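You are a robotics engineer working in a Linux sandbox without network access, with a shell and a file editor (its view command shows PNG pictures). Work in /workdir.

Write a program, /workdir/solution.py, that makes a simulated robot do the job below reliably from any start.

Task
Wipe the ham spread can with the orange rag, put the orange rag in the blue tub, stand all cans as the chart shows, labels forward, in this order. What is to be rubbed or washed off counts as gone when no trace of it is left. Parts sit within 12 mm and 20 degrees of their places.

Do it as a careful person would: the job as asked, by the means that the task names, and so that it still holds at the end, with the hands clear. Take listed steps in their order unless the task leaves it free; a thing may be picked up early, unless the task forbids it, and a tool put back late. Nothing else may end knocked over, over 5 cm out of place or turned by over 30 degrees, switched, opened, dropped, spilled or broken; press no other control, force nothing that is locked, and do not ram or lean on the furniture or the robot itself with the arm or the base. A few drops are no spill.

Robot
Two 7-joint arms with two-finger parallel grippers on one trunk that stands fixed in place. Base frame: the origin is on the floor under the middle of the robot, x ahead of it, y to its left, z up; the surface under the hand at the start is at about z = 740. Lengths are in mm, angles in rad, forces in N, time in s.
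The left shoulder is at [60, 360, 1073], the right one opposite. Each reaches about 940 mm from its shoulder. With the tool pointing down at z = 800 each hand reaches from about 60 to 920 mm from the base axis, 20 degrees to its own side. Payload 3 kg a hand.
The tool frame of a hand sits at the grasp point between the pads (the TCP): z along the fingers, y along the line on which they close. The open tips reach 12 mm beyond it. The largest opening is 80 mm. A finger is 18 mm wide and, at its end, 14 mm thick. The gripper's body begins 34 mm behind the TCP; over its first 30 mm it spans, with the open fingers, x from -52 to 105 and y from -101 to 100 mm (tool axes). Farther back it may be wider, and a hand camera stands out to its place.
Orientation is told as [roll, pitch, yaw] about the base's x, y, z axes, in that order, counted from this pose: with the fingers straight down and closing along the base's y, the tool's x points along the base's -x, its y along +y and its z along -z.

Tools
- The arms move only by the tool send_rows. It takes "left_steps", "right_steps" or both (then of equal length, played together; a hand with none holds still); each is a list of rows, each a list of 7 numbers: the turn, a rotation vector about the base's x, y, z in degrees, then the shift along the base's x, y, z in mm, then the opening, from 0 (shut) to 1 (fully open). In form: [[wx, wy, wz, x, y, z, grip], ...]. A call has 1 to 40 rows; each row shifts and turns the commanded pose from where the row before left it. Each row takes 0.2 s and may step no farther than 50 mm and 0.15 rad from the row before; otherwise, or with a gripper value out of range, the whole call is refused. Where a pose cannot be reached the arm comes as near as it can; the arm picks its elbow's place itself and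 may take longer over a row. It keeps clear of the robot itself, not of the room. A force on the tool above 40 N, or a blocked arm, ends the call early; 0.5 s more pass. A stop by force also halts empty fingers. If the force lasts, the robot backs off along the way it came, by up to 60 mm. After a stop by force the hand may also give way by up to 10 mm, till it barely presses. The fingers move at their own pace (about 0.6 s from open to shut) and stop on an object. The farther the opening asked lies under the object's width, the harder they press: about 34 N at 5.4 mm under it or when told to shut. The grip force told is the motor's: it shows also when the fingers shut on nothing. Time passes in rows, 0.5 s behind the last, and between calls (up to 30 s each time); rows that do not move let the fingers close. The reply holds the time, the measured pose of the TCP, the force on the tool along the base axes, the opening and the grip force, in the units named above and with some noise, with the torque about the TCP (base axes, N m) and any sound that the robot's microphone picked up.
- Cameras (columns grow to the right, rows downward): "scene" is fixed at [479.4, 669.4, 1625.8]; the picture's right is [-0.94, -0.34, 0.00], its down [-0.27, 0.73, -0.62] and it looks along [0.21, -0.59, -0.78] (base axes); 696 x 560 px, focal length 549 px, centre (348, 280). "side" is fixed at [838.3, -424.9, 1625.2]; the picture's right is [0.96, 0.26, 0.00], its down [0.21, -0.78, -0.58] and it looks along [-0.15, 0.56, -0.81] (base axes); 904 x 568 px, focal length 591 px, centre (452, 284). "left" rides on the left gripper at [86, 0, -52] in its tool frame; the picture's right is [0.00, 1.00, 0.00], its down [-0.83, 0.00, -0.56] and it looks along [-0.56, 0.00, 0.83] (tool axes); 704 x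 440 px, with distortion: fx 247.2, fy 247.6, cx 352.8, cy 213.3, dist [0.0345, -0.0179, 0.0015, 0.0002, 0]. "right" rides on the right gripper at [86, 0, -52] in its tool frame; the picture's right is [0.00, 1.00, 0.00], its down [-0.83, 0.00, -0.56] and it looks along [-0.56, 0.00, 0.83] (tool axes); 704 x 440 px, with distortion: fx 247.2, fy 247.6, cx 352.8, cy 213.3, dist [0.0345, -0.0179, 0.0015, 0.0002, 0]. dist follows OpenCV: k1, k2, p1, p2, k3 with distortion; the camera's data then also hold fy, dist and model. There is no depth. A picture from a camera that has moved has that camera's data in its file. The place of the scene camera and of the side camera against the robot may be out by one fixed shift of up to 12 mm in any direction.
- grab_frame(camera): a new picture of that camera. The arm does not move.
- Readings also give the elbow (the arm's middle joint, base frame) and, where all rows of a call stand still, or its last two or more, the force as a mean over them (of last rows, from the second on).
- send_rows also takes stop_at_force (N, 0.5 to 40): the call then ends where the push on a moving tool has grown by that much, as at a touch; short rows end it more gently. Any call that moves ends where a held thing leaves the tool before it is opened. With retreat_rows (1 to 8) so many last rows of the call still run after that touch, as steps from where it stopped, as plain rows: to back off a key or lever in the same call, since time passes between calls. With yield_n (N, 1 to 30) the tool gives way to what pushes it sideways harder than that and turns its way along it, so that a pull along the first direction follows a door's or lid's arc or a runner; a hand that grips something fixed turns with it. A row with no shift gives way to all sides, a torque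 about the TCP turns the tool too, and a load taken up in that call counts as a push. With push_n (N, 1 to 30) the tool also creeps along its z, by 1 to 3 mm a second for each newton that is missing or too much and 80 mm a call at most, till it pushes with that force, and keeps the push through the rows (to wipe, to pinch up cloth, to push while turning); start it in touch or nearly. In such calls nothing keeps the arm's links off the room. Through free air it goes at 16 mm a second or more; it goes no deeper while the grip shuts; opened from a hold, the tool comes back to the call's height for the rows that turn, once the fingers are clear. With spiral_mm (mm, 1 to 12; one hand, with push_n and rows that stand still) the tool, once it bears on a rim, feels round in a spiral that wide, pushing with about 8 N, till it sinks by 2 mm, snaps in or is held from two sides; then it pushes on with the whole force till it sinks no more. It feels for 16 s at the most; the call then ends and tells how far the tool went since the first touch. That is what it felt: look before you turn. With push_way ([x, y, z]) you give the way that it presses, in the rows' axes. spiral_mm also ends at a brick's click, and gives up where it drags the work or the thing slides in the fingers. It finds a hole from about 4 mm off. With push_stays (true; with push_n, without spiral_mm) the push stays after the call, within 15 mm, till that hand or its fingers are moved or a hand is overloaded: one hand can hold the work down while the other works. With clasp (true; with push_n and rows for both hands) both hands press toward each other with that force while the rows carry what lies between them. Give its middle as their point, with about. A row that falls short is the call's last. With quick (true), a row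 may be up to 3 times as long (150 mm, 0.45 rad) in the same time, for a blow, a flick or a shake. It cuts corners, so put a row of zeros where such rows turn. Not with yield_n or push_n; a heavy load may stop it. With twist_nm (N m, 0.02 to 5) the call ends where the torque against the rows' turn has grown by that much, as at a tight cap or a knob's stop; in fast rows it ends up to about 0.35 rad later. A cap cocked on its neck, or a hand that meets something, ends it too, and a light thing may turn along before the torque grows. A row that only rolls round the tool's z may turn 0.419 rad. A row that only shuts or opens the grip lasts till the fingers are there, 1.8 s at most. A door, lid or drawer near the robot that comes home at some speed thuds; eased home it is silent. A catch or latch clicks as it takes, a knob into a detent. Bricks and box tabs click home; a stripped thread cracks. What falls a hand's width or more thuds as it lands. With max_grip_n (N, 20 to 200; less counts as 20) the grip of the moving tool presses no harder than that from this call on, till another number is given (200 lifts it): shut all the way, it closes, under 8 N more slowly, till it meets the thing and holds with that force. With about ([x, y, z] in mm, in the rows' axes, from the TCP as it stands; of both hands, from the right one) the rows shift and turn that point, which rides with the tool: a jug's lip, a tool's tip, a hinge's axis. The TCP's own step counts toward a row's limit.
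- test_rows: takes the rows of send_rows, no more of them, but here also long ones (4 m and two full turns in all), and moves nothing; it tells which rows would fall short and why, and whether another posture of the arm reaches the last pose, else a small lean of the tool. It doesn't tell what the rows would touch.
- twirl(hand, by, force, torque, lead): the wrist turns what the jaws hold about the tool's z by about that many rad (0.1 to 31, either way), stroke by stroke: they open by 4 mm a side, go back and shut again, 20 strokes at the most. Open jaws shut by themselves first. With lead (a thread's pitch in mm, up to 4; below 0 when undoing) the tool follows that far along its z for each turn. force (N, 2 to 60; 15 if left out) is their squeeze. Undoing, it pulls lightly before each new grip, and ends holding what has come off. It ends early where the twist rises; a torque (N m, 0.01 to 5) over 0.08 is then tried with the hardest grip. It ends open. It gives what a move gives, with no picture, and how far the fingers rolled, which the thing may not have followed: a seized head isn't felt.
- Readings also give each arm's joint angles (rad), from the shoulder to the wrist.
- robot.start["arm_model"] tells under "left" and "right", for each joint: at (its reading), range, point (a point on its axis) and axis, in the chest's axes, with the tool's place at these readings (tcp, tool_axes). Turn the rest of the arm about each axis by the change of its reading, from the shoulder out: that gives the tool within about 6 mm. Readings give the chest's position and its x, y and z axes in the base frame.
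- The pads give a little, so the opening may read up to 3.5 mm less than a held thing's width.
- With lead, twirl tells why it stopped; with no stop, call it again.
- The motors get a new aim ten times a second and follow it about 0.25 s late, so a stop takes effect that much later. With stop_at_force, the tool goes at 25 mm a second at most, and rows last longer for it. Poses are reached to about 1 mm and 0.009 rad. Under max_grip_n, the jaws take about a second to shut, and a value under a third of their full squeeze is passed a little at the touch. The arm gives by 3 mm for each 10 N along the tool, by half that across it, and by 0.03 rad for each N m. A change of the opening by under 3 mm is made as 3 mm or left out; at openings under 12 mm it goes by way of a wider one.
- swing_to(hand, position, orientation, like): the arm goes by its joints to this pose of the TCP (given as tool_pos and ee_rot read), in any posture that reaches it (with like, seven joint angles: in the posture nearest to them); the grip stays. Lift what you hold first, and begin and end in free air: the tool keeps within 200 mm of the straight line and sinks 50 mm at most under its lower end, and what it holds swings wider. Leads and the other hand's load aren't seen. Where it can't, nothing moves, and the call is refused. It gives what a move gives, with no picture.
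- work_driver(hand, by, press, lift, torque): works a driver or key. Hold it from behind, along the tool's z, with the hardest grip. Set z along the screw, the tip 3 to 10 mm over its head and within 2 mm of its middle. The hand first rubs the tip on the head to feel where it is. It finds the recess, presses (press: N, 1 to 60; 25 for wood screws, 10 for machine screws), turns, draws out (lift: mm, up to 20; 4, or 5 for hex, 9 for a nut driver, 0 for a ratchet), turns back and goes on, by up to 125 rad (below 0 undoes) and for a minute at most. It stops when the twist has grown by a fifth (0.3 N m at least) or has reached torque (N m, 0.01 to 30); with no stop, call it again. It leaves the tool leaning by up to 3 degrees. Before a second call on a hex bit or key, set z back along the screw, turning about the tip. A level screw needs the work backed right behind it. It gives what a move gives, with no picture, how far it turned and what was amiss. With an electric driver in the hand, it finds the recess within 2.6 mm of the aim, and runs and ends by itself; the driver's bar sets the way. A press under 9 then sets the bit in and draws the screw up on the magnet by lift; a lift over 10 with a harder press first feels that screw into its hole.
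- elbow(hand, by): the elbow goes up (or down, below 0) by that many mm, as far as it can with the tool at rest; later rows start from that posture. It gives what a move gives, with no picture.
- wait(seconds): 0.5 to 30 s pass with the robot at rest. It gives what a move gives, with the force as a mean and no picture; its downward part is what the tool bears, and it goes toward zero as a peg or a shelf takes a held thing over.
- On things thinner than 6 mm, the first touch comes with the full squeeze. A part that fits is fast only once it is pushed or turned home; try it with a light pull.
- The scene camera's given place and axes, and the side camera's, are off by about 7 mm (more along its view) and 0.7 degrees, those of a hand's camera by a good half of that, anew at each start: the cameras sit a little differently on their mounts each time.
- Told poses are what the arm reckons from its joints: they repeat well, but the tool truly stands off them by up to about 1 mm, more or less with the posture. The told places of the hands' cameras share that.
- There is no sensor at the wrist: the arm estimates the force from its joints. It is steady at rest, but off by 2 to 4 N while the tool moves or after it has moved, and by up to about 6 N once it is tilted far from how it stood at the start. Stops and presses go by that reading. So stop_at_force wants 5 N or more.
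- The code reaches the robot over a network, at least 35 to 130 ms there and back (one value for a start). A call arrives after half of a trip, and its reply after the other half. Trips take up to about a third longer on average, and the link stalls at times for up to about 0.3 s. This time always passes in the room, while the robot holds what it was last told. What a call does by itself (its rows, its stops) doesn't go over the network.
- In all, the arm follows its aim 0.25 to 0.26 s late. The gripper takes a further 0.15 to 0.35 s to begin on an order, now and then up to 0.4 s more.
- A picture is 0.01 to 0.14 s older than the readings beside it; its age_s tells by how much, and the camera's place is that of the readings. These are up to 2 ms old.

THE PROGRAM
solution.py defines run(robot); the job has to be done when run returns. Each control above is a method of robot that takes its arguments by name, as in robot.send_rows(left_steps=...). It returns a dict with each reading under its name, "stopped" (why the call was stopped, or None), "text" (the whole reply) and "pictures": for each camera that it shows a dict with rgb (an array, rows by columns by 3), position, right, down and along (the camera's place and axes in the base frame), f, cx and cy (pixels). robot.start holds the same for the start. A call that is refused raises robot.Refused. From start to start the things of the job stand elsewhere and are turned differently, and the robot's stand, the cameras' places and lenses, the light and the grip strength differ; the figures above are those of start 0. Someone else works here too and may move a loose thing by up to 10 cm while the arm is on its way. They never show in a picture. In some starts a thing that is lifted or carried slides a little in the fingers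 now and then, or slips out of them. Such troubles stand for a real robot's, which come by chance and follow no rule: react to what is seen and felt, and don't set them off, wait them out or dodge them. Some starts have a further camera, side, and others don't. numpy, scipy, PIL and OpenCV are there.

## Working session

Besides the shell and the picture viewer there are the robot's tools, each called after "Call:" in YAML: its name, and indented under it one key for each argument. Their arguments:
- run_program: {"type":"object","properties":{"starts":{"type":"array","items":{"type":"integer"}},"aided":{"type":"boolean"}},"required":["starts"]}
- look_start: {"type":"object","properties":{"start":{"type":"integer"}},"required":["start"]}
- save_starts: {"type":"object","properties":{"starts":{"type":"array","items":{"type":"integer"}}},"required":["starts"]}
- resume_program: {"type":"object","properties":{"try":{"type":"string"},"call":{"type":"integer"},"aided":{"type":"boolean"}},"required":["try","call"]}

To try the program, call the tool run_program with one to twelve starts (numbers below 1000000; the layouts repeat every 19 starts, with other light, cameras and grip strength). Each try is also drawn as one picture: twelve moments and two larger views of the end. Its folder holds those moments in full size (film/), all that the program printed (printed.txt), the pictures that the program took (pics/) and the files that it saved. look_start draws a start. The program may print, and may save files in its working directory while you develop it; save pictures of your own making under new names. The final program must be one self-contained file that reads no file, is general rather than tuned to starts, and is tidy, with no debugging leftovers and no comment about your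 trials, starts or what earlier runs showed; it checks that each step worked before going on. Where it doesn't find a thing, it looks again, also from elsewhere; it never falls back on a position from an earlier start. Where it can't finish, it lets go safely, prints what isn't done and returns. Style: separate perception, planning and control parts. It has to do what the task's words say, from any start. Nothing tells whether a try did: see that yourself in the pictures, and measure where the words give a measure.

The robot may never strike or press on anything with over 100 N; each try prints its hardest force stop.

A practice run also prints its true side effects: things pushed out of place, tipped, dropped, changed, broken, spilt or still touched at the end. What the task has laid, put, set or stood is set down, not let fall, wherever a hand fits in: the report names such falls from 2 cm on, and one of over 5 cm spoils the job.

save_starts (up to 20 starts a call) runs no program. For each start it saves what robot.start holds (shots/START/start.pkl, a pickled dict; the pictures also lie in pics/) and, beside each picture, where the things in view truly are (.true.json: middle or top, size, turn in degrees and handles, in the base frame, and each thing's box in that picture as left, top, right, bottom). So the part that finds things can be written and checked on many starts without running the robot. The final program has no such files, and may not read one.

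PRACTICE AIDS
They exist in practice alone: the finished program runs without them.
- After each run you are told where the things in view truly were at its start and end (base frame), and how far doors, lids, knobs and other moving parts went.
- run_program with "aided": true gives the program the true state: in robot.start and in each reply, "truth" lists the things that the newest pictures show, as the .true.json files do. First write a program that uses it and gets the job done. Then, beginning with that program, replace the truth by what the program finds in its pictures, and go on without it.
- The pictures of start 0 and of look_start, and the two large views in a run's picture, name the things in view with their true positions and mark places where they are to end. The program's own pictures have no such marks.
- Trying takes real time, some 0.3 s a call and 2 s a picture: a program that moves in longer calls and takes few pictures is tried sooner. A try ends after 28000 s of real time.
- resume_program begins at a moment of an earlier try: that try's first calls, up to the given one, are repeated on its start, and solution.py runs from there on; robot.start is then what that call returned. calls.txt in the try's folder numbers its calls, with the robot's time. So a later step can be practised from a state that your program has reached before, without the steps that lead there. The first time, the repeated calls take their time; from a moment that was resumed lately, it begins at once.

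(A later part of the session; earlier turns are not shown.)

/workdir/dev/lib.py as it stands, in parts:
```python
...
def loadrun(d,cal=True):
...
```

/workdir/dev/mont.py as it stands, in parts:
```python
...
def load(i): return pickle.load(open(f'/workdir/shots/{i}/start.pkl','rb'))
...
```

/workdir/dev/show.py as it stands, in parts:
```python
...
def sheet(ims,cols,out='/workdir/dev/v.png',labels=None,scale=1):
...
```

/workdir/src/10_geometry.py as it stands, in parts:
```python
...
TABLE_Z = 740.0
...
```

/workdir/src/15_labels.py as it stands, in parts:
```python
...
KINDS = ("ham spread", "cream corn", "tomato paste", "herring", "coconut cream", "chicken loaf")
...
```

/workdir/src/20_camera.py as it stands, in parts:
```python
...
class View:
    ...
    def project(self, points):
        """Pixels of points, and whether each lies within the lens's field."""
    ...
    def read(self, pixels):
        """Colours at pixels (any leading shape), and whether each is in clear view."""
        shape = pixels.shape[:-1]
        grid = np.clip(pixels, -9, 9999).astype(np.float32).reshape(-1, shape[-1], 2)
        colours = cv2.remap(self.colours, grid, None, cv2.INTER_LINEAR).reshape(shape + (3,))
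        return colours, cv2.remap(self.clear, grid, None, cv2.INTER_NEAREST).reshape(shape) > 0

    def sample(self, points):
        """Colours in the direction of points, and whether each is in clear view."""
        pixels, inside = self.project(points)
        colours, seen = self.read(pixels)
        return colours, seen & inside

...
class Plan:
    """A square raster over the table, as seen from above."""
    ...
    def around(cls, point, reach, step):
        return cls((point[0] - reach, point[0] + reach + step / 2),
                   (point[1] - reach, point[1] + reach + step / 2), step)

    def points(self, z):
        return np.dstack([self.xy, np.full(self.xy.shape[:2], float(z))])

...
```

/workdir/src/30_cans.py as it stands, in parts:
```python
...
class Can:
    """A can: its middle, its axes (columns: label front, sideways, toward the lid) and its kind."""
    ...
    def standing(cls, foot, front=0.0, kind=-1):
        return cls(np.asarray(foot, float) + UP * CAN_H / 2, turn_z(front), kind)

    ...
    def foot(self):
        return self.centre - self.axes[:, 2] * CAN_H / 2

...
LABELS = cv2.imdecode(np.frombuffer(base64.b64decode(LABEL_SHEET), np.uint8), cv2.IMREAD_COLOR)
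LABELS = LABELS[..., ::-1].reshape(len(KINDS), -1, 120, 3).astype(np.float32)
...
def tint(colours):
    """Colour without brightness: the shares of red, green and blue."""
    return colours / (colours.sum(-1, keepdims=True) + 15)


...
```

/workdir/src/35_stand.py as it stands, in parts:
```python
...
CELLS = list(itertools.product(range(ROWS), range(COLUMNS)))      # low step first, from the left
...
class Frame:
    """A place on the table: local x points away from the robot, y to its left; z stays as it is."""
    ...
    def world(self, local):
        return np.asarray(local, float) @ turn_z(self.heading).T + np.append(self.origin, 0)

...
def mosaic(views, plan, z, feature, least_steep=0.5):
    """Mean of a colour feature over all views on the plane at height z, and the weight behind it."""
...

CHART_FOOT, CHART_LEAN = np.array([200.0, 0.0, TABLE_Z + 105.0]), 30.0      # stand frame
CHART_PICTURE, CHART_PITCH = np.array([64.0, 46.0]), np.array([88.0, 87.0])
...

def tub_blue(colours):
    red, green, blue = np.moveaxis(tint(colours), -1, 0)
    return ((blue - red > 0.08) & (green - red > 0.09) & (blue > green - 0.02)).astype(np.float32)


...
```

```bash
cd /workdir && cat src/50_reach.py src/70_control.py dev/x6.py dev/tail.py dev/lib.py dev/show.py
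```

```text
# ======================================================================================
# Planning: poses and what the arms can reach
# ======================================================================================

SHOULDER = {hand: np.array([60.0, 360.0 * SIDE[hand], 1073.0]) for hand in HANDS}
UPPER_ARM, FOREARM, FOREARM_KINK = 326.6, 392.8, np.radians(12.1)
HAND_LENGTH, WRIST_OFFSET = 207.0, 88.0
LONGEST_REACH = 706.0                 # shoulder to wrist, with the elbow still a little bent
ROLL_RANGE = (-188.0, 96.0)           # of the last joint, well within its stops


@dataclass(frozen=True, eq=False)
class Pose:
    """A pose of a hand whose closing line is level. The fields may also be arrays of many poses."""
    position: np.ndarray
    yaw: float
    tilt: float

    @property
    def axes(self):
        return tool_axes(self.yaw, self.tilt)

    def raised(self, by):
        return replace(self, position=self.position + np.multiply.outer(by, UP))

    def at_height(self, z):
        return self.raised(z - self.position[..., 2])

    def __getitem__(self, index):
        return Pose(self.position[index], self.yaw[index], self.tilt[index])


def bearing(hand, position):
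    return heading_of(position - SHOULDER[hand])


def hand_pose(hand, position, yaw, tilt):
    """The pose with its yaw counted in the one turn that this hand's wrist can make."""
    middle = bearing(hand, np.asarray(position, float)) + SIDE[hand] * np.mean(ROLL_RANGE)
    return Pose(np.asarray(position, float), middle + wrap(yaw - middle), tilt)


def posture(hand, pose):
    """Wrist point, wrist bend and last joint's angle of the arm with its elbow up."""
    x, y, z = np.moveaxis(pose.axes, -1, 0)
    root = pose.position - HAND_LENGTH * z - SHOULDER[hand]
    forearm = unit(root)
    for _ in range(6):
        offset = unit(forearm - np.sum(forearm * z, -1, keepdims=True) * z + 1e-9)
        wrist = root - WRIST_OFFSET * offset
        span = np.linalg.norm(wrist, axis=-1)
        droop = np.arccos(np.clip((span ** 2 + FOREARM ** 2 - UPPER_ARM ** 2) / (2 * span * FOREARM), -1, 1))
        slope = (np.arcsin(wrist[..., 2] / span) - droop - FOREARM_KINK)[..., None]
        forearm = unit(wrist * [1, 1, 0]) * np.cos(slope) + UP * np.sin(slope)
    bend = np.degrees(np.arccos(np.clip(np.sum(forearm * z, -1), -1, 1)))
    plain = pose.yaw - bearing(hand, pose.position)
    roll = plain + wrap(-np.degrees(np.arctan2(np.sum(offset * y, -1), -np.sum(offset * x, -1))) - plain)
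    return wrist + SHOULDER[hand], bend, SIDE[hand] * roll


def reach_to_spare(hand, pose):
    """How many mm farther the arm could stretch at each pose; negative where it can't take the pose."""
    wrist, bend, roll = posture(hand, pose)
    spare = LONGEST_REACH - np.linalg.norm(wrist - SHOULDER[hand], axis=-1)
    return np.where((bend > 15) & (bend < 150) & (roll > ROLL_RANGE[0]) & (roll < ROLL_RANGE[1]), spare, -99.0)


def within_reach(hand, pose):
    """The pose(s), drawn toward the shoulder as far as the arm's length demands."""
    for _ in range(3):
        arm = posture(hand, pose)[0] - SHOULDER[hand]
        excess = np.maximum(np.linalg.norm(arm, axis=-1, keepdims=True) - LONGEST_REACH, 0)
        pose = replace(pose, position=pose.position - excess * unit(arm * [1, 1, 0]))
    return pose


def blend(start, end, shares):
    """Poses at the given shares of the way from start to end."""
    return Pose(start.position + np.multiply.outer(shares, end.position - start.position),
                start.yaw + shares * (end.yaw - start.yaw), start.tilt + shares * (end.tilt - start.tilt))


# ======================================================================================
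# Control: moving the hands, gripping and taking pictures
# ======================================================================================

class Mishap(Exception):
    """Something did not go as planned; the scene has to be looked at again."""


MAX_GAP = 80.0
FREE_PACE, CARRY_PACE = (46.0, 8.0), (32.0, 7.0)      # mm and degrees a row, at the most
STILL = (0.0,) * 6


class Rig:
    """The robot, with its latest readings and the corrections of its cameras."""

    def __init__(self, robot):
        self.robot, self.readings = robot, robot.start
        self.mounts = {hand: np.zeros(6) for hand in HANDS}
        self.opening = {hand: min(1.0, self.gap(hand) / MAX_GAP) for hand in HANDS}

    def tool(self, hand):
        """The TCP and the tool's axes as measured."""
        turn = Rotation.from_euler("xyz", self.readings[hand + "_ee_rot"]).as_matrix()
        return np.array(self.readings[hand + "_tool_pos"], float), turn @ TOOL_DOWN

    def pose(self, hand):
        tcp, axes = self.tool(hand)
        return hand_pose(hand, tcp, heading_of(axes[:, 1]) - 90, np.degrees(np.arctan2(-axes[2, 0], -axes[2, 2])))

    def gap(self, hand):
        return float(self.readings[hand + "_finger_gap"])

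    def force(self, hand):
        return np.array(self.readings[hand + "_ft_force"], float)

    def look(self, hand):
        picture = self.robot.grab_frame(camera=hand)["pictures"][hand]
        return View(picture, hand, self.tool(hand), self.gap(hand), self.mounts[hand])

    def send(self, hand, steps, **options):
        """Play steps (turn and shift) at the present opening. Returns why they were stopped, or None."""
        rows = [[*map(float, step), self.opening[hand]] for step in steps]
        for first in range(0, len(rows), 40):
            self.readings = self.robot.send_rows(**{hand + "_steps": rows[first:first + 40]}, **options)
            if self.readings["stopped"]:
                return self.readings["stopped"]
        return None

    def steps_along(self, hand, legs, pace):
        """Steps that follow each leg (an array of poses) with a soft start and stop."""
        position, axes = self.tool(hand)
        steps = []
        for leg in legs:
            track = np.column_stack([leg.position, leg.yaw, leg.tilt])
            change = np.diff(track, axis=0)
            effort = np.append(0, np.cumsum(1e-6 + np.maximum(np.linalg.norm(change[:, :3], axis=1) / pace[0],
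                                                              np.hypot(*change[:, 3:].T) / pace[1])))
            count = int(np.ceil(effort[-1] + 1.2))
            speed = np.minimum(1.0, 0.4 * np.minimum(np.arange(count), np.arange(count)[::-1]) + 0.4)
            speed = speed if speed.sum() >= effort[-1] else np.insert(speed, count // 2, 1.0)
            for mark in np.cumsum(speed) / speed.sum() * effort[-1]:
                *place, yaw, tilt = (np.interp(mark, effort, column) for column in track.T)
                aim = tool_axes(yaw, tilt)
                turn = Rotation.from_matrix(aim @ axes.T).as_rotvec(degrees=True)
                parts = int(np.ceil(max(np.linalg.norm(turn) / 8.5, np.linalg.norm(place - position) / 49.5, 1)))
                steps += [np.append(turn, place - position) / parts] * parts
                position, axes = np.array(place), aim
        return steps + [STILL]

    def miss(self, hand, pose):
        """How far the hand is from a pose, in mm and degrees."""
        tcp, axes = self.tool(hand)
        return (np.linalg.norm(tcp - pose.position),
                np.degrees(Rotation.from_matrix(axes @ pose.axes.T).magnitude()))

    def follow(self, hand, legs, pace=FREE_PACE):
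        """Move through free air along the legs, and check that the hand arrived."""
        stopped = self.send(hand, self.steps_along(hand, legs, pace))
        if stopped:
            raise Mishap(stopped)
        distance, angle = self.miss(hand, legs[-1][-1])
        if distance > 8 or angle > 5:
            raise Mishap(f"the {hand} hand fell short by {distance:.0f} mm and {angle:.0f} degrees")

    def shift_to(self, hand, pose, pace=FREE_PACE):
        self.follow(hand, [blend(self.pose(hand), pose, np.linspace(0, 1, 2))], pace)

    def feel_down(self, hand, z, force):
        """Sink slowly to height z. Returns whether a touch ended the move."""
        drop = self.tool(hand)[0][2] - z
        count = max(1, int(np.ceil(drop / 4.5)))
        stopped = self.send(hand, [(0, 0, 0, 0, 0, -drop / count)] * count, stop_at_force=force)
        if stopped and "as much as was asked" not in stopped:
            raise Mishap(stopped)
        return stopped is not None

    def set_jaws(self, hand, gap):
        """Open or shut the fingers, and return the gap that they reached."""
        self.opening[hand] = gap / MAX_GAP
        self.send(hand, [STILL])
        return self.gap(hand)
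SURVEY=[((560,250,1010),0,0),((620,380,980),-40,15),((700,330,1000),-100,0),((690,200,1000),-175,-15),((680,40,980),-45,10),((640,120,970),30,-10),((690,160,1000),70,0)]
def go(rig,h,pose):
    rig.follow(h,[within_reach(h,blend(rig.pose(h),pose,np.linspace(0,1,20)))])
def park(rig,h): go(rig,h,hand_pose(h,(450,SIDE[h]*420,1060),0,0))
def survey(rig,h):
    out=[]
    for p,y,t in SURVEY:
        go(rig,h,hand_pose(h,(p[0],SIDE[h]*p[1],p[2]),SIDE[h]*y,t)); out.append(rig.look(h))
    return out
def chart(rig,h,stand):
    go(rig,h,hand_pose(h,stand.world([0,-20,1110]),stand.heading,50)); return rig.look(h)
def run(robot):
    rig=Rig(robot); park(rig,'left'); V=survey(rig,'right'); park(rig,'right'); V+=survey(rig,'left')
    n=calibrate(V,rig.mounts); stand=find_stand(V); h='left'
    if stand.origin[1]<0: park(rig,h); h='right'
    v=chart(rig,h,stand); c=read_chart(v,stand)
    print(n,stand.origin.round(1),round(stand.heading,1),c and list(c.values()))


# ---- development recorder
import pickle as _pk, time as _tm, traceback as _tb
_PICS=[]; _look=Rig.look
def _rec(self,hand):
    import sys
    r=self.robot.grab_frame(camera=hand); p=dict(r['pictures'][hand]); f=sys._getframe(1)
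    tag=f.f_code.co_name if not f.f_code.co_name.startswith('<') else f.f_back.f_code.co_name
    p.update(cam=hand,tag=tag,truth=r.get('truth'),state={k:v for k,v in self.readings.items() if k not in('pictures','text','truth','arm_model')})
    _PICS.append(p); self.truth=r.get('truth'); self.npics=len(_PICS); _PICS_M[:]=[self.mounts]
    return View(p,hand,self.tool(hand),self.gap(hand),self.mounts[hand])
_PICS_M=[]
Rig.look=_rec
_run=run
def run(robot):
    try: _run(robot)
    finally:
        _pk.dump(_PICS,open('pics.pkl','wb'))
        if _PICS_M: np.save('mounts.npy',np.array([_PICS_M[0]['left'],_PICS_M[0]['right']]))
import glob,pickle,sys,time
sys.path.insert(0,'/workdir/dev')
from show import sheet
for f in sorted(glob.glob('/workdir/src/*.py')): exec(compile(open(f).read(),f,'exec'))
np.set_printoptions(precision=2,suppress=True,linewidth=160)
def mkview(p,mounts):
    h=p['cam']; s=p['state']
    v=View(p,h,(np.array(s[h+'_tool_pos']),Rotation.from_euler('xyz',s[h+'_ee_rot']).as_matrix()@TOOL_DOWN),s[h+'_finger_gap'],mounts[h]); v.tag=p['tag']; v.rgb=p['rgb']; v.truth=p.get('truth'); return v
def loadrun(d,cal=True):
    import os
    P=[p for p in pickle.load(open(d+'/pics.pkl','rb')) if p['cam'] in HANDS]
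    mounts={h:np.zeros(6) for h in HANDS}
    V=[mkview(p,mounts) for p in P]
    if cal:
        if os.path.exists(d+'/mounts.npy') and cal!='fresh':
            m=np.load(d+'/mounts.npy'); mounts['left'][:]=m[0]; mounts['right'][:]=m[1]
        else:
            t=time.time(); n=calibrate([v for v in V if v.tag in('start','survey')],mounts); print('cal',n,round(time.time()-t,1),[np.r_[m[:3],np.degrees(m[3:])] for m in mounts.values()])
            np.save(d+'/mounts.npy',np.array([mounts['left'],mounts['right']]))
        for v in V: v.refresh()
    return V,mounts
def frompics(d,tags):
    import json,os
    P=[]
    for f in sorted(glob.glob(d+'/pics/*_left.json')+glob.glob(d+'/pics/*_right.json')):
        p=json.load(open(f)); h=f.split('_')[-1][:-5]; p['rgb']=cv2.imread(f[:-4]+'png')[...,::-1].copy(); p['cam']=h
        C=np.stack([p['right'],p['down'],p['along']],1); M=np.array([[0,1,0],[-0.8271,0,-0.5621],[-0.5621,0,0.8271]]).T
        R=Rotation.from_matrix(C@M.T).as_matrix(); tcp=np.array(p['position'])-R@[86,0,-52]
        p['state']={h+'_tool_pos':tcp,h+'_ee_rot':Rotation.from_matrix(R@TOOL_DOWN).as_euler('xyz'),h+'_finger_gap':80}; p['tag']=tags(len(P)); P.append(p)
    pickle.dump(P,open(d+'/pics.pkl','wb'))
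import pickle,sys,numpy as np,cv2
def sheet(ims,cols,out='/workdir/dev/v.png',labels=None,scale=1):
    h=max(i.shape[0] for i in ims); w=max(i.shape[1] for i in ims)
    rows=-(-len(ims)//cols); m=np.zeros((rows*h,cols*w,3),np.uint8)
    for k,i in enumerate(ims):
        i=np.ascontiguousarray(i).copy()
        if i.ndim==2: i=np.dstack([i]*3)
        if labels is not None: cv2.putText(i,str(labels[k]),(3,16),0,0.55,(255,0,255),2)
        m[k//cols*h:k//cols*h+i.shape[0],k%cols*w:k%cols*w+i.shape[1]]=i
    if scale!=1: m=cv2.resize(m,None,fx=scale,fy=scale,interpolation=cv2.INTER_AREA if scale<1 else cv2.INTER_CUBIC)
    cv2.imwrite(out,m[...,::-1])
if __name__=='__main__':
    P=pickle.load(open(sys.argv[1],'rb')); idx=eval(sys.argv[2]) if len(sys.argv)>2 else range(len(P))
    sheet([P[i]['rgb'] for i in idx],int(sys.argv[3]) if len(sys.argv)>3 else 2,labels=[f"{i} {P[i].get('tag','')}" for i in idx],scale=float(sys.argv[4]) if len(sys.argv)>4 else 1)
```

```bash
cd /workdir && ls runs/006_start3 runs/006_start3/pics | head -40; cat shots/3/pics/000_scene.true.json | head -c 2500; python3 - <<'E'
exec(open('/workdir/dev/lib.py').read())
ims=[]
for s in (3,11,16,1):
    V,m=loadrun(f'runs/006_start{s}')
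    ims.append(V[-1].rgb)
sheet(ims,2,labels=[3,11,16,1])
E
```

```text
runs/006_start3:
calls.txt
film
film.png
mounts.npy
pics
pics.pkl
printed.txt
solution.py

runs/006_start3/pics:
000_left.json
000_left.png
000_right.json
000_right.png
000_scene.json
000_scene.png
000_side.json
000_side.png
003_right.json
003_right.png
006_right.json
006_right.png
008_right.json
008_right.png
011_right.json
011_right.png
013_right.json
013_right.png
016_right.json
016_right.png
018_right.json
018_right.png
022_left.json
022_left.png
024_left.json
024_left.png
027_left.json
027_left.png
029_left.json
{"time_s": 0.0, "things": [{"name": "ham spread can", "centre": [778.0, -328.0, 788.0], "size": [54.0, 54.0, 88.0], "yaw": -56.0, "tilt": 0, "foot_top_z": [744.0, 832.0], "box": [455, 381, 500, 435]}, {"name": "orange rag", "centre": [616.0, 46.0, 750.0], "corners": [[574.0, -51.0, 754.0], [685.0, 56.0, 743.0], [631.0, 149.0, 749.0], [567.0, -47.0, 750.0]], "top_z": 769.0, "own_corners": [[631.0, 149.0, 749.0], [685.0, 56.0, 743.0], [574.0, -51.0, 754.0], [675.0, 6.0, 752.0]], "lies_open": 0.54, "box": [277, 237, 336, 322]}, {"name": "rag tub", "top": [603.0, -128.0, 744.0], "size": [144.0, 94.0], "yaw": -90.0}, {"name": "cream corn can", "centre": [849.0, 305.0, 788.0], "size": [54.0, 54.0, 88.0], "yaw": 20.0, "tilt": 0, "foot_top_z": [744.0, 832.0], "box": [345, 122, 370, 169]}, {"name": "tomato paste can", "centre": [766.0, 305.0, 788.0], "size": [54.0, 54.0, 88.0], "yaw": -160.0, "tilt": 0, "foot_top_z": [744.0, 832.0], "box": [309, 131, 334, 179]}, {"name": "herring can", "centre": [683.0, 305.0, 788.0], "size": [54.0, 54.0, 88.0], "yaw": -55.0, "tilt": 0, "foot_top_z": [744.0, 832.0], "box": [271, 142, 298, 190]}, {"name": "herring can", "centre": [849.0, 221.0, 788.0], "size": [54.0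, 54.0, 88.0], "yaw": -135.0, "tilt": 0, "foot_top_z": [744.0, 832.0], "box": [360, 146, 387, 194]}, {"name": "coconut cream can", "centre": [766.0, 221.0, 788.0], "size": [54.0, 54.0, 88.0], "yaw": -75.0, "tilt": 0, "foot_top_z": [744.0, 832.0], "box": [324, 157, 350, 205]}, {"name": "chicken loaf can", "centre": [683.0, 221.0, 788.0], "size": [54.0, 54.0, 88.0], "yaw": -110.0, "tilt": 0, "foot_top_z": [744.0, 832.0], "box": [285, 168, 314, 217]}, {"name": "coconut cream can", "centre": [856.0, -301.0, 788.0], "size": [54.0, 54.0, 88.0], "yaw": -61.0, "tilt": 0, "foot_top_z": [744.0, 832.0], "box": [488, 349, 533, 402]}, {"name": "cream corn can", "centre": [700.0, -356.0, 788.0], "size": [54.0, 54.0, 88.0], "yaw": -131.0, "tilt": 0, "foot_top_z": [744.0, 832.0], "box": [421, 415, 464, 470]}, {"name": "tomato paste can", "centre": [884.0, -380.0, 788.0], "size": [54.0, 54.0, 88.0], "yaw": 79.0, "tilt": 0, "foot_top_z": [744.0, 832.0], "box": [528, 385, 579, 439]}, {"name": "herring can", "centre": [806.0, -407.0, 788.0], "size": [54.0, 54.0, 88.0], "yaw": 9.0, "tilt": 0, "foot_top_z": [744.0, 832.0], "box": [495, 419, 545, 474]}, {"name": "tomato paste can", "centre": [727.0, -435.0, 788.0], "size": [54.0, 54.0, 88.0], "yaw": -106.0, "tilt": 0, "foot_top_z": [744.0, 832.
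```

View /workdir/dev/v.png

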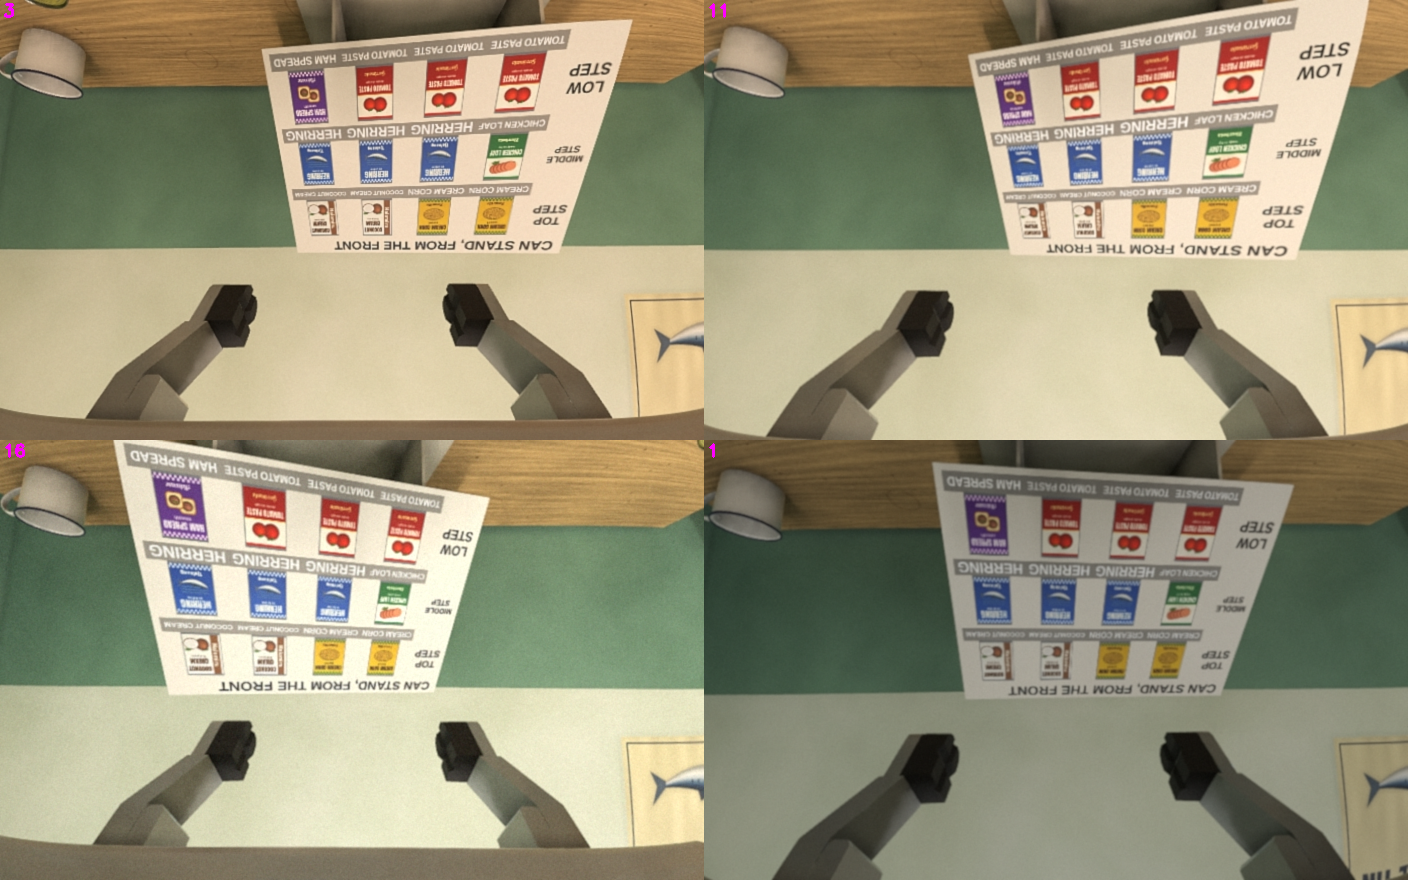

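View /workdir/start0/pics/000_scene.png

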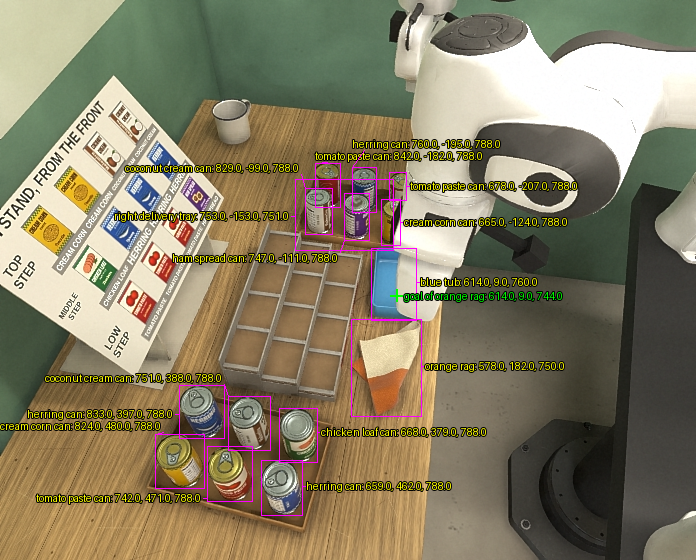

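```bash
cd /workdir && python3 - <<'E'
exec(open('/workdir/dev/lib.py').read())
for s in (3,11,16):
    V,m=loadrun(f'runs/006_start{s}')
    t=V[-1].truth; t=t['things'] if isinstance(t,dict) else t
    print([ {k:v for k,v in x.items() if k!='box'} for x in t if 'can' not in x['name']])
names=set()
import json
for f in glob.glob('shots/*/pics/*.true.json'):
    for x in json.load(open(f))['things']: names.add(x['name'])
print(names)
E
cat runs/006_start3/printed.txt; tail -30 runs/006_start3/calls.txt | cut -c1-150
```

```text
[{'name': 'orange rag', 'centre': [616.0, 46.0, 750.0], 'corners': [[574.0, -51.0, 754.0], [685.0, 56.0, 743.0], [631.0, 149.0, 749.0], [567.0, -47.0, 750.0]], 'top_z': 769.0, 'own_corners': [[631.0, 149.0, 749.0], [685.0, 56.0, 743.0], [574.0, -51.0, 754.0], [675.0, 6.0, 752.0]], 'lies_open': 0.54}, {'name': 'rag tub', 'top': [603.0, -128.0, 744.0], 'size': [144.0, 94.0], 'yaw': -90.0}, {'name': 'blue tub', 'centre': [603.0, -128.0, 760.0], 'size': [150.0, 100.0, 40.0], 'yaw': -90.0, 'tilt': 0, 'foot_top_z': [740.0, 780.0]}]
[{'name': 'orange rag', 'centre': [612.0, -85.0, 750.0], 'corners': [[663.0, -135.0, 752.0], [682.0, -87.0, 743.0], [644.0, 14.0, 749.0], [548.0, -159.0, 759.0]], 'top_z': 772.0, 'own_corners': [[644.0, 14.0, 749.0], [682.0, -87.0, 743.0], [561.0, -169.0, 762.0], [663.0, -135.0, 752.0]], 'lies_open': 0.53}, {'name': 'rag tub', 'top': [585.0, -253.0, 744.0], 'size': [144.0, 94.0], 'yaw': -100.0}, {'name': 'blue tub', 'centre': [585.0, -253.0, 760.0], 'size': [150.0, 100.0, 40.0], 'yaw': -100.0, 'tilt': 0, 'foot_top_z': [740.0, 780.0]}]
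[{'name': 'orange rag', 'centre': [581.0, 175.0, 750.0], 'corners': [[647.0, 149.0, 753.0], [646.0, 200.0, 743.0], [571.0, 278.0, 749.0], [556.0, 86.0, 768.0]], 'top_z': 776.0, 'own_corners': [[571.0, 278.0, 749.0], [646.0, 200.0, 743.0], [573.0, 82.0, 769.0], [647.0, 149.0, 753.0]], 'lies_open': 0.52}, {'name': 'rag tub', 'top': [623.0, 13.0, 744.0], 'size': [144.0, 94.0], 'yaw': -78.0}, {'name': 'blue tub', 'centre': [623.0, 13.0, 760.0], 'size': [150.0, 100.0, 40.0], 'yaw': -78.0, 'tilt': 0, 'foot_top_z': [740.0, 780.0]}]
{'orange rag', 'herring can', 'coconut cream can', 'rag tub', 'ham spread can', 'cream corn can', 'blue tub', 'right delivery tray', 'tomato paste can', 'left delivery tray', 'chicken loaf can'}
1969 [793.2 -37.8] -4.0 None
4 6.7 s send_rows
5 6.8 s grab_frame
6 9.6 s send_rows
7 9.6 s grab_frame
8 12.8 s send_rows
9 12.9 s grab_frame
10 17.5 s send_rows
11 17.6 s grab_frame
12 20.8 s send_rows
13 20.8 s grab_frame
14 23.0 s send_rows
15 23.1 s grab_frame
16 26.1 s send_rows
17 28.3 s send_rows
18 28.3 s grab_frame
19 30.6 s send_rows
20 30.6 s grab_frame
21 33.4 s send_rows
22 33.5 s grab_frame
23 36.7 s send_rows
24 36.8 s grab_frame
25 41.4 s send_rows
26 41.4 s grab_frame
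27 44.6 s send_rows
28 44.7 s grab_frame
29 46.9 s send_rows
30 46.9 s grab_frame
31 70.8 s send_rows
32 74.4 s send_rows
33 74.5 s grab_frame
```

```bash
cd /workdir && cat > dev/t_chart.py <<'E'
exec(open('/workdir/dev/lib.py').read())
TR={1:(1044,233,-85),2:(1034,66,-92),3:(1066,30,-88),5:(1062,112,-73),9:(1061,-116,-94),11:(1039,-165,-91),14:(1060,-288,-100),16:(1036,112,-92)}
ST={1:(790.1,136.8,9.7),2:(778,46,3),3:(793.2,-37.8,-4),5:(764.5,181,12.4),9:(782.9,-8.5,-1),11:(773.3,-198.9,-13.4),14:(784,-143.4,-11),16:(773.5,135.4,9.7)}
def board(fr,up,left,foot=(-45,845)):
    lean=np.radians(30)
    return fr.world(np.stack([foot[0]+up*np.sin(lean),left,foot[1]+up*np.cos(lean)],-1))
ims=[];data=[]
for s,(x,y,a) in TR.items():
    V,m=loadrun(f'runs/006_start{s}'); v=V[-1]; fr=Frame(np.array([x,y],float),a+90)
    step=1.0
    up,left=np.meshgrid(np.arange(380,-60,-step),np.arange(280,-280,-step),indexing='ij')
    c,seen=v.sample(board(fr,up,left)); c[~seen]=0
    ims.append(c.astype(np.uint8))
sheet(ims,3,labels=list(TR),scale=0.9)
E
python3 dev/t_chart.py
```

```text
(no output)
```

View /workdir/dev/v.png

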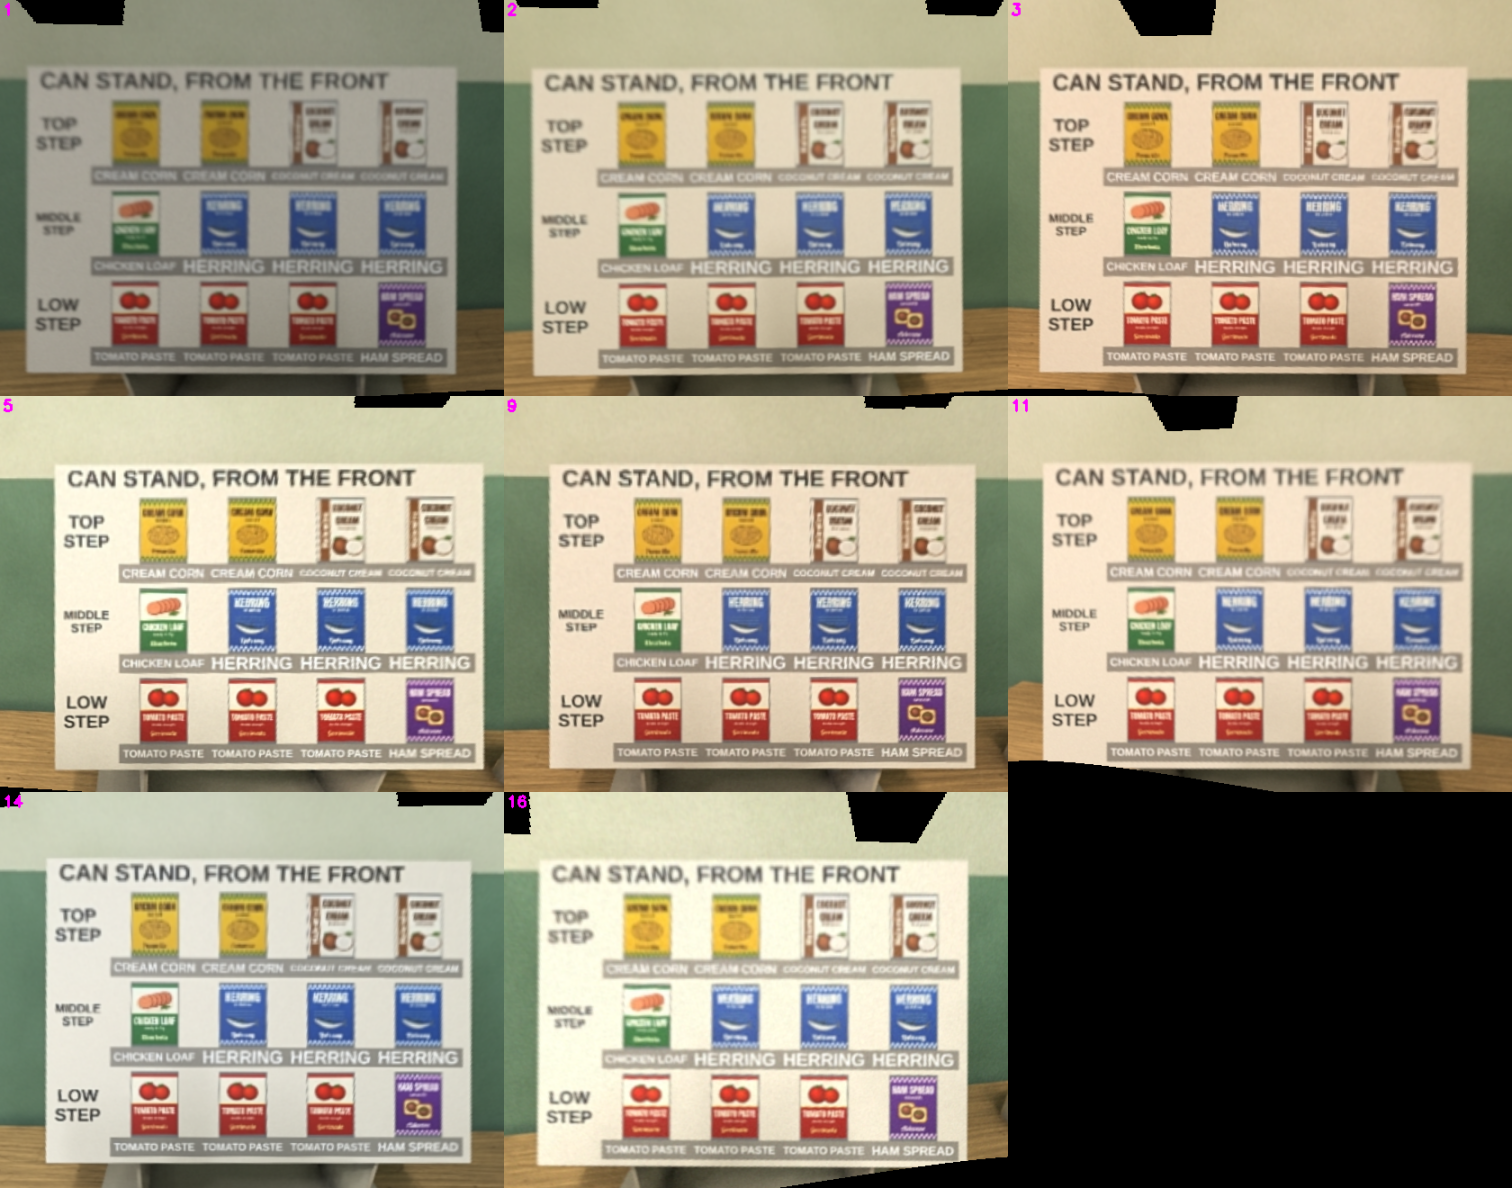

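```bash
cd /workdir && cat >> dev/t_chart.py <<'E'
K=[2,2,2,0,5,3,3,3,1,1,4,4]
obs=[]
for (s,(x,y,a)),im in zip(TR.items(),ims):
    V,m=loadrun(f'runs/006_start{s}'); v=V[-1]; fr=Frame(np.array([x,y],float),a+90)
    off={1:-3,2:0,3:2,5:27,9:18,11:6,14:18,16:5}[s]
    for (r,c),k in zip(CELLS,K):
        f=cv2.resize(LABELS[k][:,38:82],(52,70))
        cy,cx=int(148+(2-r)*100),int(153+off+c*98)
        sub=im[cy-55:cy+55,cx-46:cx+46].astype(np.float32)
        mt=cv2.matchTemplate(sub,f,cv2.TM_CCOEFF_NORMED); i,j=np.unravel_index(mt.argmax(),mt.shape)
        P=board(fr,np.array(380.-(cy-55+i+34.5)),np.array(280.-(cx-46+j+25.5)))
        obs.append((s,fr,v,r,c,P,mt.max()))
print(min(o[-1] for o in obs))
def res(g):
    u0,y0,z0,lean,pr,pc=g; out=[]
    for s,fr,v,r,c,P,_ in obs:
        Q=fr.world([u0+(r-1)*pr*np.sin(np.radians(lean)),y0+(1.5-c)*pc,z0+(r-1)*pr*np.cos(np.radians(lean))])
        out.append(v.project(Q)[0]-v.project(P)[0])
    return np.ravel(out)
r=least_squares(res,[0,-30,950,30,87,88]); print(r.x,np.std(r.fun))
u0,y0,z0,lean,pr,pc=r.x
for s,(x,y,a) in list(TR.items())[:4]:
    V,m=loadrun(f'runs/006_start{s}'); v=V[-1]; fr=Frame(np.array([x,y],float),a+90)
    up,left=np.meshgrid(np.arange(200,-200,-1.),np.arange(250,-250,-1.),indexing='ij')
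    c,seen=v.sample(board(fr,up,left,(u0,z0))); g=c.mean(-1)
    a=np.abs(np.diff(g[:,25:60].mean(1))); b=np.abs(np.diff(g[100:115].mean(0)))
    print(200-np.argmax(np.abs(np.diff(g[:,60:80].mean(1)))[300:])-300,250-b[:80].argmax(),250-420-b[420:].argmax(), 200-np.abs(np.diff(c[:70,100:400,2].mean(1))).argmax())
E
python3 dev/t_chart.py
```

```text
0.70538056
[-22.34 -26.72 972.04  29.87  88.91  87.51] 0.6134155772670392
-187 210 -212 150
-194 215 -208 148
-165 212 -211 150
-170 172 -211 149
```

```bash
cd /workdir && python3 - <<'E'
s=open('src/35_stand.py').read()
a=s.index('CHART_FOOT, CHART_LEAN'); b=s.index('def tub_blue')
new='''CHART_BEHIND, CHART_MIDDLE_Z, CHART_LEAN = 250.0, TABLE_Z + 232.0, np.radians(30.0)
CHART_HALF = np.array([150.0, 212.0])                 # these and the next: up the board, and across it
CHART_PICTURE, CHART_PITCH = np.array([62.0, 46.0]), np.array([88.9, 87.5])
CHART_GRID = (np.array(CELLS) - [1, 1.5]) * [1, -1] * CHART_PITCH + [0, -26.7]


def on_chart(chart, up, left):
    """Points of the leaning board, counted from its middle."""
    return chart.world(np.stack([up * np.sin(CHART_LEAN), left, CHART_MIDDLE_Z + up * np.cos(CHART_LEAN)], -1))


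def match_chart(view, guess):
    """Matches of the twelve pictures on a guessed board, at several sizes: score, fits and places."""
    step, top, edge = 2.5, 260.0, 400.0
    colours, seen = view.sample(on_chart(guess, *np.meshgrid(np.arange(top, -top, -step),
                                                             np.arange(edge, -edge, -step), indexing="ij")))
    colours[~seen] = 0
    for scale in (0.75, 0.83, 0.91, 1.0, 1.1, 1.21, 1.33):
        size = np.round(CHART_PICTURE * scale / step).astype(int)
        fronts = [cv2.resize(label[:, 38:82], size[::-1], interpolation=cv2.INTER_AREA) for label in LABELS]
        tints = cv2.blur(tint(colours), size[::-1], anchor=(0, 0))[:1 - size[0], :1 - size[1]]
        fits = np.array([cv2.matchTemplate(colours, front, cv2.TM_CCOEFF_NORMED)
                         - 2 * np.linalg.norm(tints - tint(front).mean((0, 1)), axis=-1) for front in fronts])
        nearby = ndimage.maximum_filter(fits.max(0), 9)
        places = np.round((CHART_GRID.max(0) - CHART_GRID) * scale / step).astype(int) + 4
        room = nearby.shape - places.max(0) - 4
        score = np.mean([nearby[i:i + room[0], j:j + room[1]] for i, j in places], axis=0)
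        places = places + np.unravel_index(score.argmax(), score.shape) - 4
        windows = np.array([fits[:, i:i + 9, j:j + 9] for i, j in places])
        middles = places + np.transpose(np.divmod(windows.max(1).reshape(-1, 81).argmax(1), 9)) + (size - 1) / 2
        yield score.max(), windows.max((2, 3)), on_chart(guess, *([top, edge] - middles * step).T)


def read_chart(view, stand):
    """The chart's frame and the kind that it shows for each cell, or None if it can't be made out."""
    chart = Frame(stand.world([CHART_BEHIND, 0, 0])[:2], stand.heading)
    for turns in ((-18, -9, 0, 9, 18), (0,)):
        _, fits, middles = max((found for turn in turns
                                for found in match_chart(view, replace(chart, heading=chart.heading + turn))),
                               key=lambda found: found[0])
        pixels = view.project(middles)[0]
        best = least_squares(lambda g: (view.project(on_chart(Frame(g[:2], g[2]), *CHART_GRID.T))[0] - pixels).ravel(),
                             np.append(chart.origin, chart.heading), loss="soft_l1")
        chart = Frame(best.x[:2], best.x[2])
    second, first = np.sort(fits, axis=1)[:, -2:].T
    if first.min() < 0.25 or (first - second).min() < 0.06:
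        return None
    return chart, dict(zip(CELLS, fits.argmax(1).tolist()))


'''
open('src/35_stand.py','w').write(s[:a]+new+s[b:])
E
cat > dev/t2.py <<'E'
exec(open('/workdir/dev/lib.py').read())
TR={1:(1044,233,-85),2:(1034,66,-92),3:(1066,30,-88),5:(1062,112,-73),9:(1061,-116,-94),11:(1039,-165,-91),14:(1060,-288,-100),16:(1036,112,-92)}
ST={1:(790.1,136.8,9.7),2:(778,46,3),3:(793.2,-37.8,-4),5:(764.5,181,12.4),9:(782.9,-8.5,-1),11:(773.3,-198.9,-13.4),14:(784,-143.4,-11),16:(773.5,135.4,9.7)}
for s,(x,y,a) in TR.items():
    V,m=loadrun(f'runs/006_start{s}'); t=time.time()
    r=read_chart(V[-1],Frame(np.array(ST[s][:2]),ST[s][2])); t=time.time()-t
    fr=Frame(np.array([x,y],float),a+90)
    f=max(match_chart(V[-1],r[0]),key=lambda f:f[0])[1]; sec,fi=np.sort(f,1)[:,-2:].T
    print(s,round(t,1),r[0].origin-fr.world([-22.3,0,0])[:2],round(r[0].heading-a-90,1),list(r[1].values()),fi.min().round(2),(fi-sec).min().round(2))
E
python3 dev/t2.py
```

```text
1 3.7 [ 1.93 -0.78] 0.3 [2, 2, 2, 0, 5, 3, 3, 3, 1, 1, 4, 4] 0.53 0.22
2 4.9 [-1.96  0.13] 0.8 [2, 2, 2, 0, 5, 3, 3, 3, 1, 1, 4, 4] 0.52 0.28
3 4.2 [ 0.47 -0.15] -0.4 [2, 2, 2, 0, 5, 3, 3, 3, 1, 1, 4, 4] 0.58 0.34
5 4.2 [ 1.4  -1.76] -0.1 [2, 2, 2, 0, 5, 3, 3, 3, 1, 1, 4, 4] 0.55 0.22
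9 3.5 [-1.48  0.16] 0.1 [2, 2, 2, 0, 5, 3, 3, 3, 1, 1, 4, 4] 0.52 0.26
11 3.5 [ 1.29 -0.9 ] -0.2 [2, 2, 2, 0, 5, 3, 3, 3, 1, 1, 4, 4] 0.58 0.24
14 3.6 [0.05 0.3 ] -0.2 [2, 2, 2, 0, 5, 3, 3, 3, 1, 1, 4, 4] 0.5 0.17
16 3.5 [-0.46  0.91] -1.4 [2, 2, 2, 0, 5, 3, 3, 3, 1, 1, 4, 4] 0.48 0.24
```

```bash
cd /workdir && cat > dev/t3.py <<'E'
exec(open('/workdir/dev/lib.py').read())
ims=[]
for s in (1,2,3,5,9,11,14,16):
    V,m=loadrun(f'runs/006_start{s}'); V=V[:14]
    t=V[0].truth; t=t['things'] if isinstance(t,dict) else t
    rag=[x for v in V for x in (v.truth['things'] if isinstance(v.truth,dict) else v.truth) if x['name']=='orange rag'][0]
    plan=Plan.around(rag['centre'],180,1.0)
    im=np.dstack([mosaic(V,plan,750,lambda c:c[...,k],0.7)[0] for k in range(3)])
    im=np.clip(im,0,255).astype(np.uint8)[::-1,::-1].copy()
    for c in rag['own_corners']+[rag['centre']]:
        i,j=(np.array(c[:2])-plan.origin); cv2.circle(im,(int(360-j),int(360-i)),3,(255,0,255),-1)
    ims.append(im)
sheet(ims,4,labels=(1,2,3,5,9,11,14,16))
E
python3 dev/t3.py
```

```text
(no output)
```

View /workdir/dev/v.png

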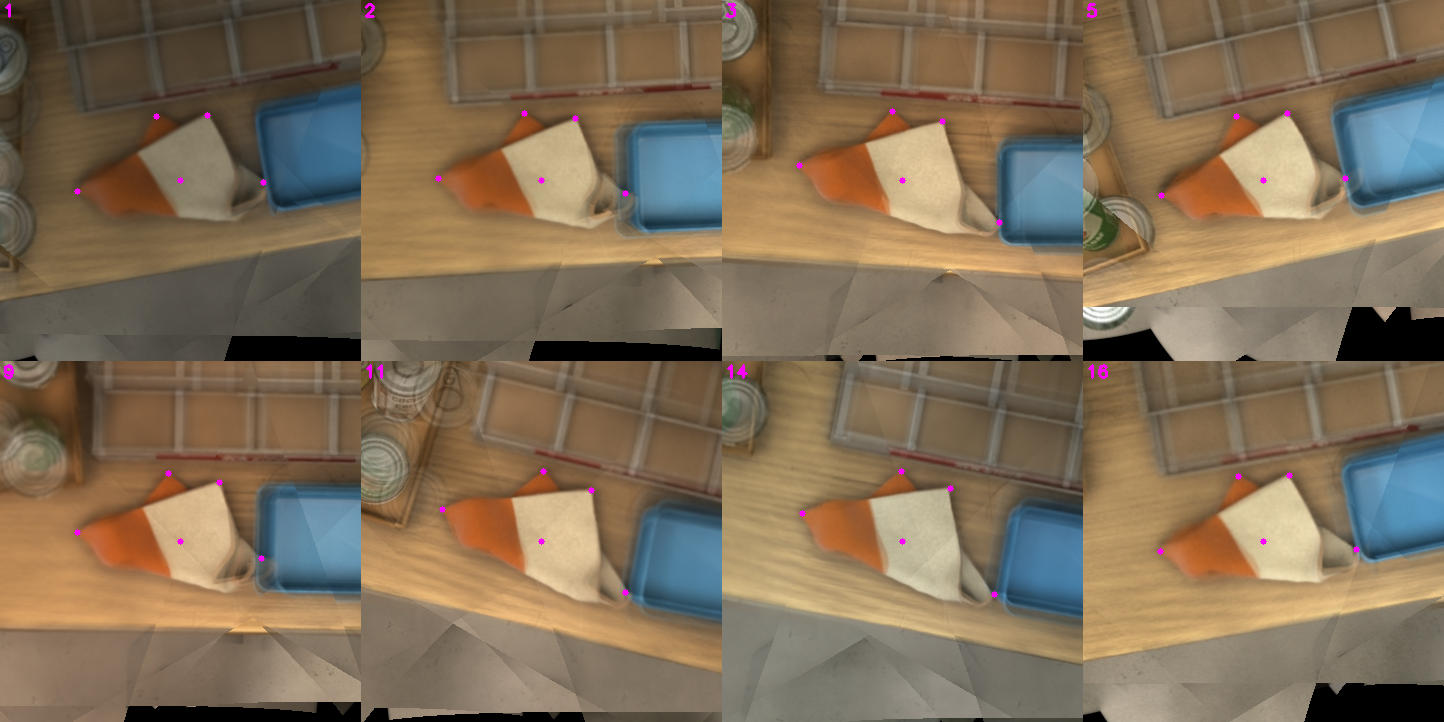

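```bash
cd /workdir && cat >> dev/lib.py <<'E'
def things(V,name=None):
    out=[]
    for v in V:
        t=v.truth; t=(t['things'] if isinstance(t,dict) else t) or []
        for x in t:
            if (name is None or name in x['name']) and not any(x['name']==o['name'] and np.allclose(x.get('centre',0),o.get('centre',0),atol=5) for o in out): out.append(x)
    return out
def truecans(V): return [Can.standing([*x['centre'][:2],x['centre'][2]-44],x['yaw']-90,KINDS.index(x['name'][:-4])) for x in things(V,' can')]
E
cat > dev/t4.py <<'E'
exec(open('/workdir/dev/lib.py').read())
ims=[]
for s in (1,2,3,5,9,11,14,16):
    V,m=loadrun(f'runs/006_start{s}'); V=V[:14]
    cans=truecans(V); ham=[c for c in cans if c.kind==0][0]; other=[c for c in cans if c.kind==4 and c.centre[1]<ham.centre[1]+150][0]
    for c in (ham,other):
        vs=sorted(V,key=lambda v:np.linalg.norm(v.position-c.lid)/max(.05,v.sample(Plan.around(c.lid,20,4).points(830))[1].mean())**3)[:2]
        for v in vs: ims.append(np.clip(v.sample(Plan.around(c.lid,34,0.4).points(830))[0],0,255).astype(np.uint8)[::-1,::-1])
    rag=things(V,'orange rag')[0]; plan=Plan.around(rag['centre'],180,2.0)
    im=np.dstack([mosaic(V,plan,750,lambda c:c[...,k],0.7)[0] for k in range(3)])
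    tub=things(V,'blue tub')[0]; F=Frame(np.array(rag['centre'][:2]),tub['yaw']+90)
    def at(x,y): i,j=((F.world([x,y,0])[:2]-plan.origin)/2).astype(int); return im[i-2:i+3,j-2:j+3].mean((0,1))
    def ch(c): l=np.log(c+10); return np.array([l[0]-l[1],l[1]-l[2],l.mean()])
    tb=ch(at(-55,40)); print(s,'table',tb,'orange',ch(at(0,55))-tb,'cream',ch(at(0,-20))-tb,'floor',ch(at(-120,0))-tb,'cell',ch(at(112,-35))-tb)
sheet(ims,8)
E
python3 dev/t4.py
```

```text
1 table [0.18 0.33 4.64] orange [ 0.38  0.36 -0.49] cream [-0.12 -0.15  0.27] floor [-0.14 -0.24 -0.15] cell [-0.01 -0.06 -0.36]
2 table [0.22 0.39 4.9 ] orange [ 0.38  0.39 -0.5 ] cream [-0.12 -0.15  0.33] floor [-0.14 -0.23 -0.19] cell [ 0.   -0.04 -0.29]
3 table [0.22 0.37 5.02] orange [ 0.4   0.39 -0.53] cream [-0.1  -0.13  0.27] floor [-0.11 -0.2  -0.23] cell [ 0.04 -0.01 -0.3 ]
5 table [0.21 0.37 5.04] orange [ 0.37  0.34 -0.47] cream [-0.13 -0.15  0.29] floor [-0.14 -0.24 -0.13] cell [-0.01 -0.07 -0.34]
9 table [0.29 0.39 5.01] orange [ 0.39  0.39 -0.55] cream [-0.13 -0.14  0.22] floor [-0.13 -0.22 -0.24] cell [ 0.01 -0.03 -0.33]
11 table [0.24 0.38 5.03] orange [ 0.38  0.38 -0.49] cream [-0.12 -0.14  0.27] floor [-0.13 -0.24 -0.08] cell [-0.01 -0.07 -0.33]
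14 table [0.15 0.3  5.05] orange [ 0.38  0.36 -0.45] cream [-0.11 -0.14  0.2 ] floor [-0.12 -0.22 -0.19] cell [ 0.01 -0.04 -0.42]
16 table [0.2  0.36 5.08] orange [ 0.38  0.36 -0.5 ] cream [-0.12 -0.15  0.27] floor [-0.13 -0.23 -0.17] cell [-0.01 -0.06 -0.34]
```

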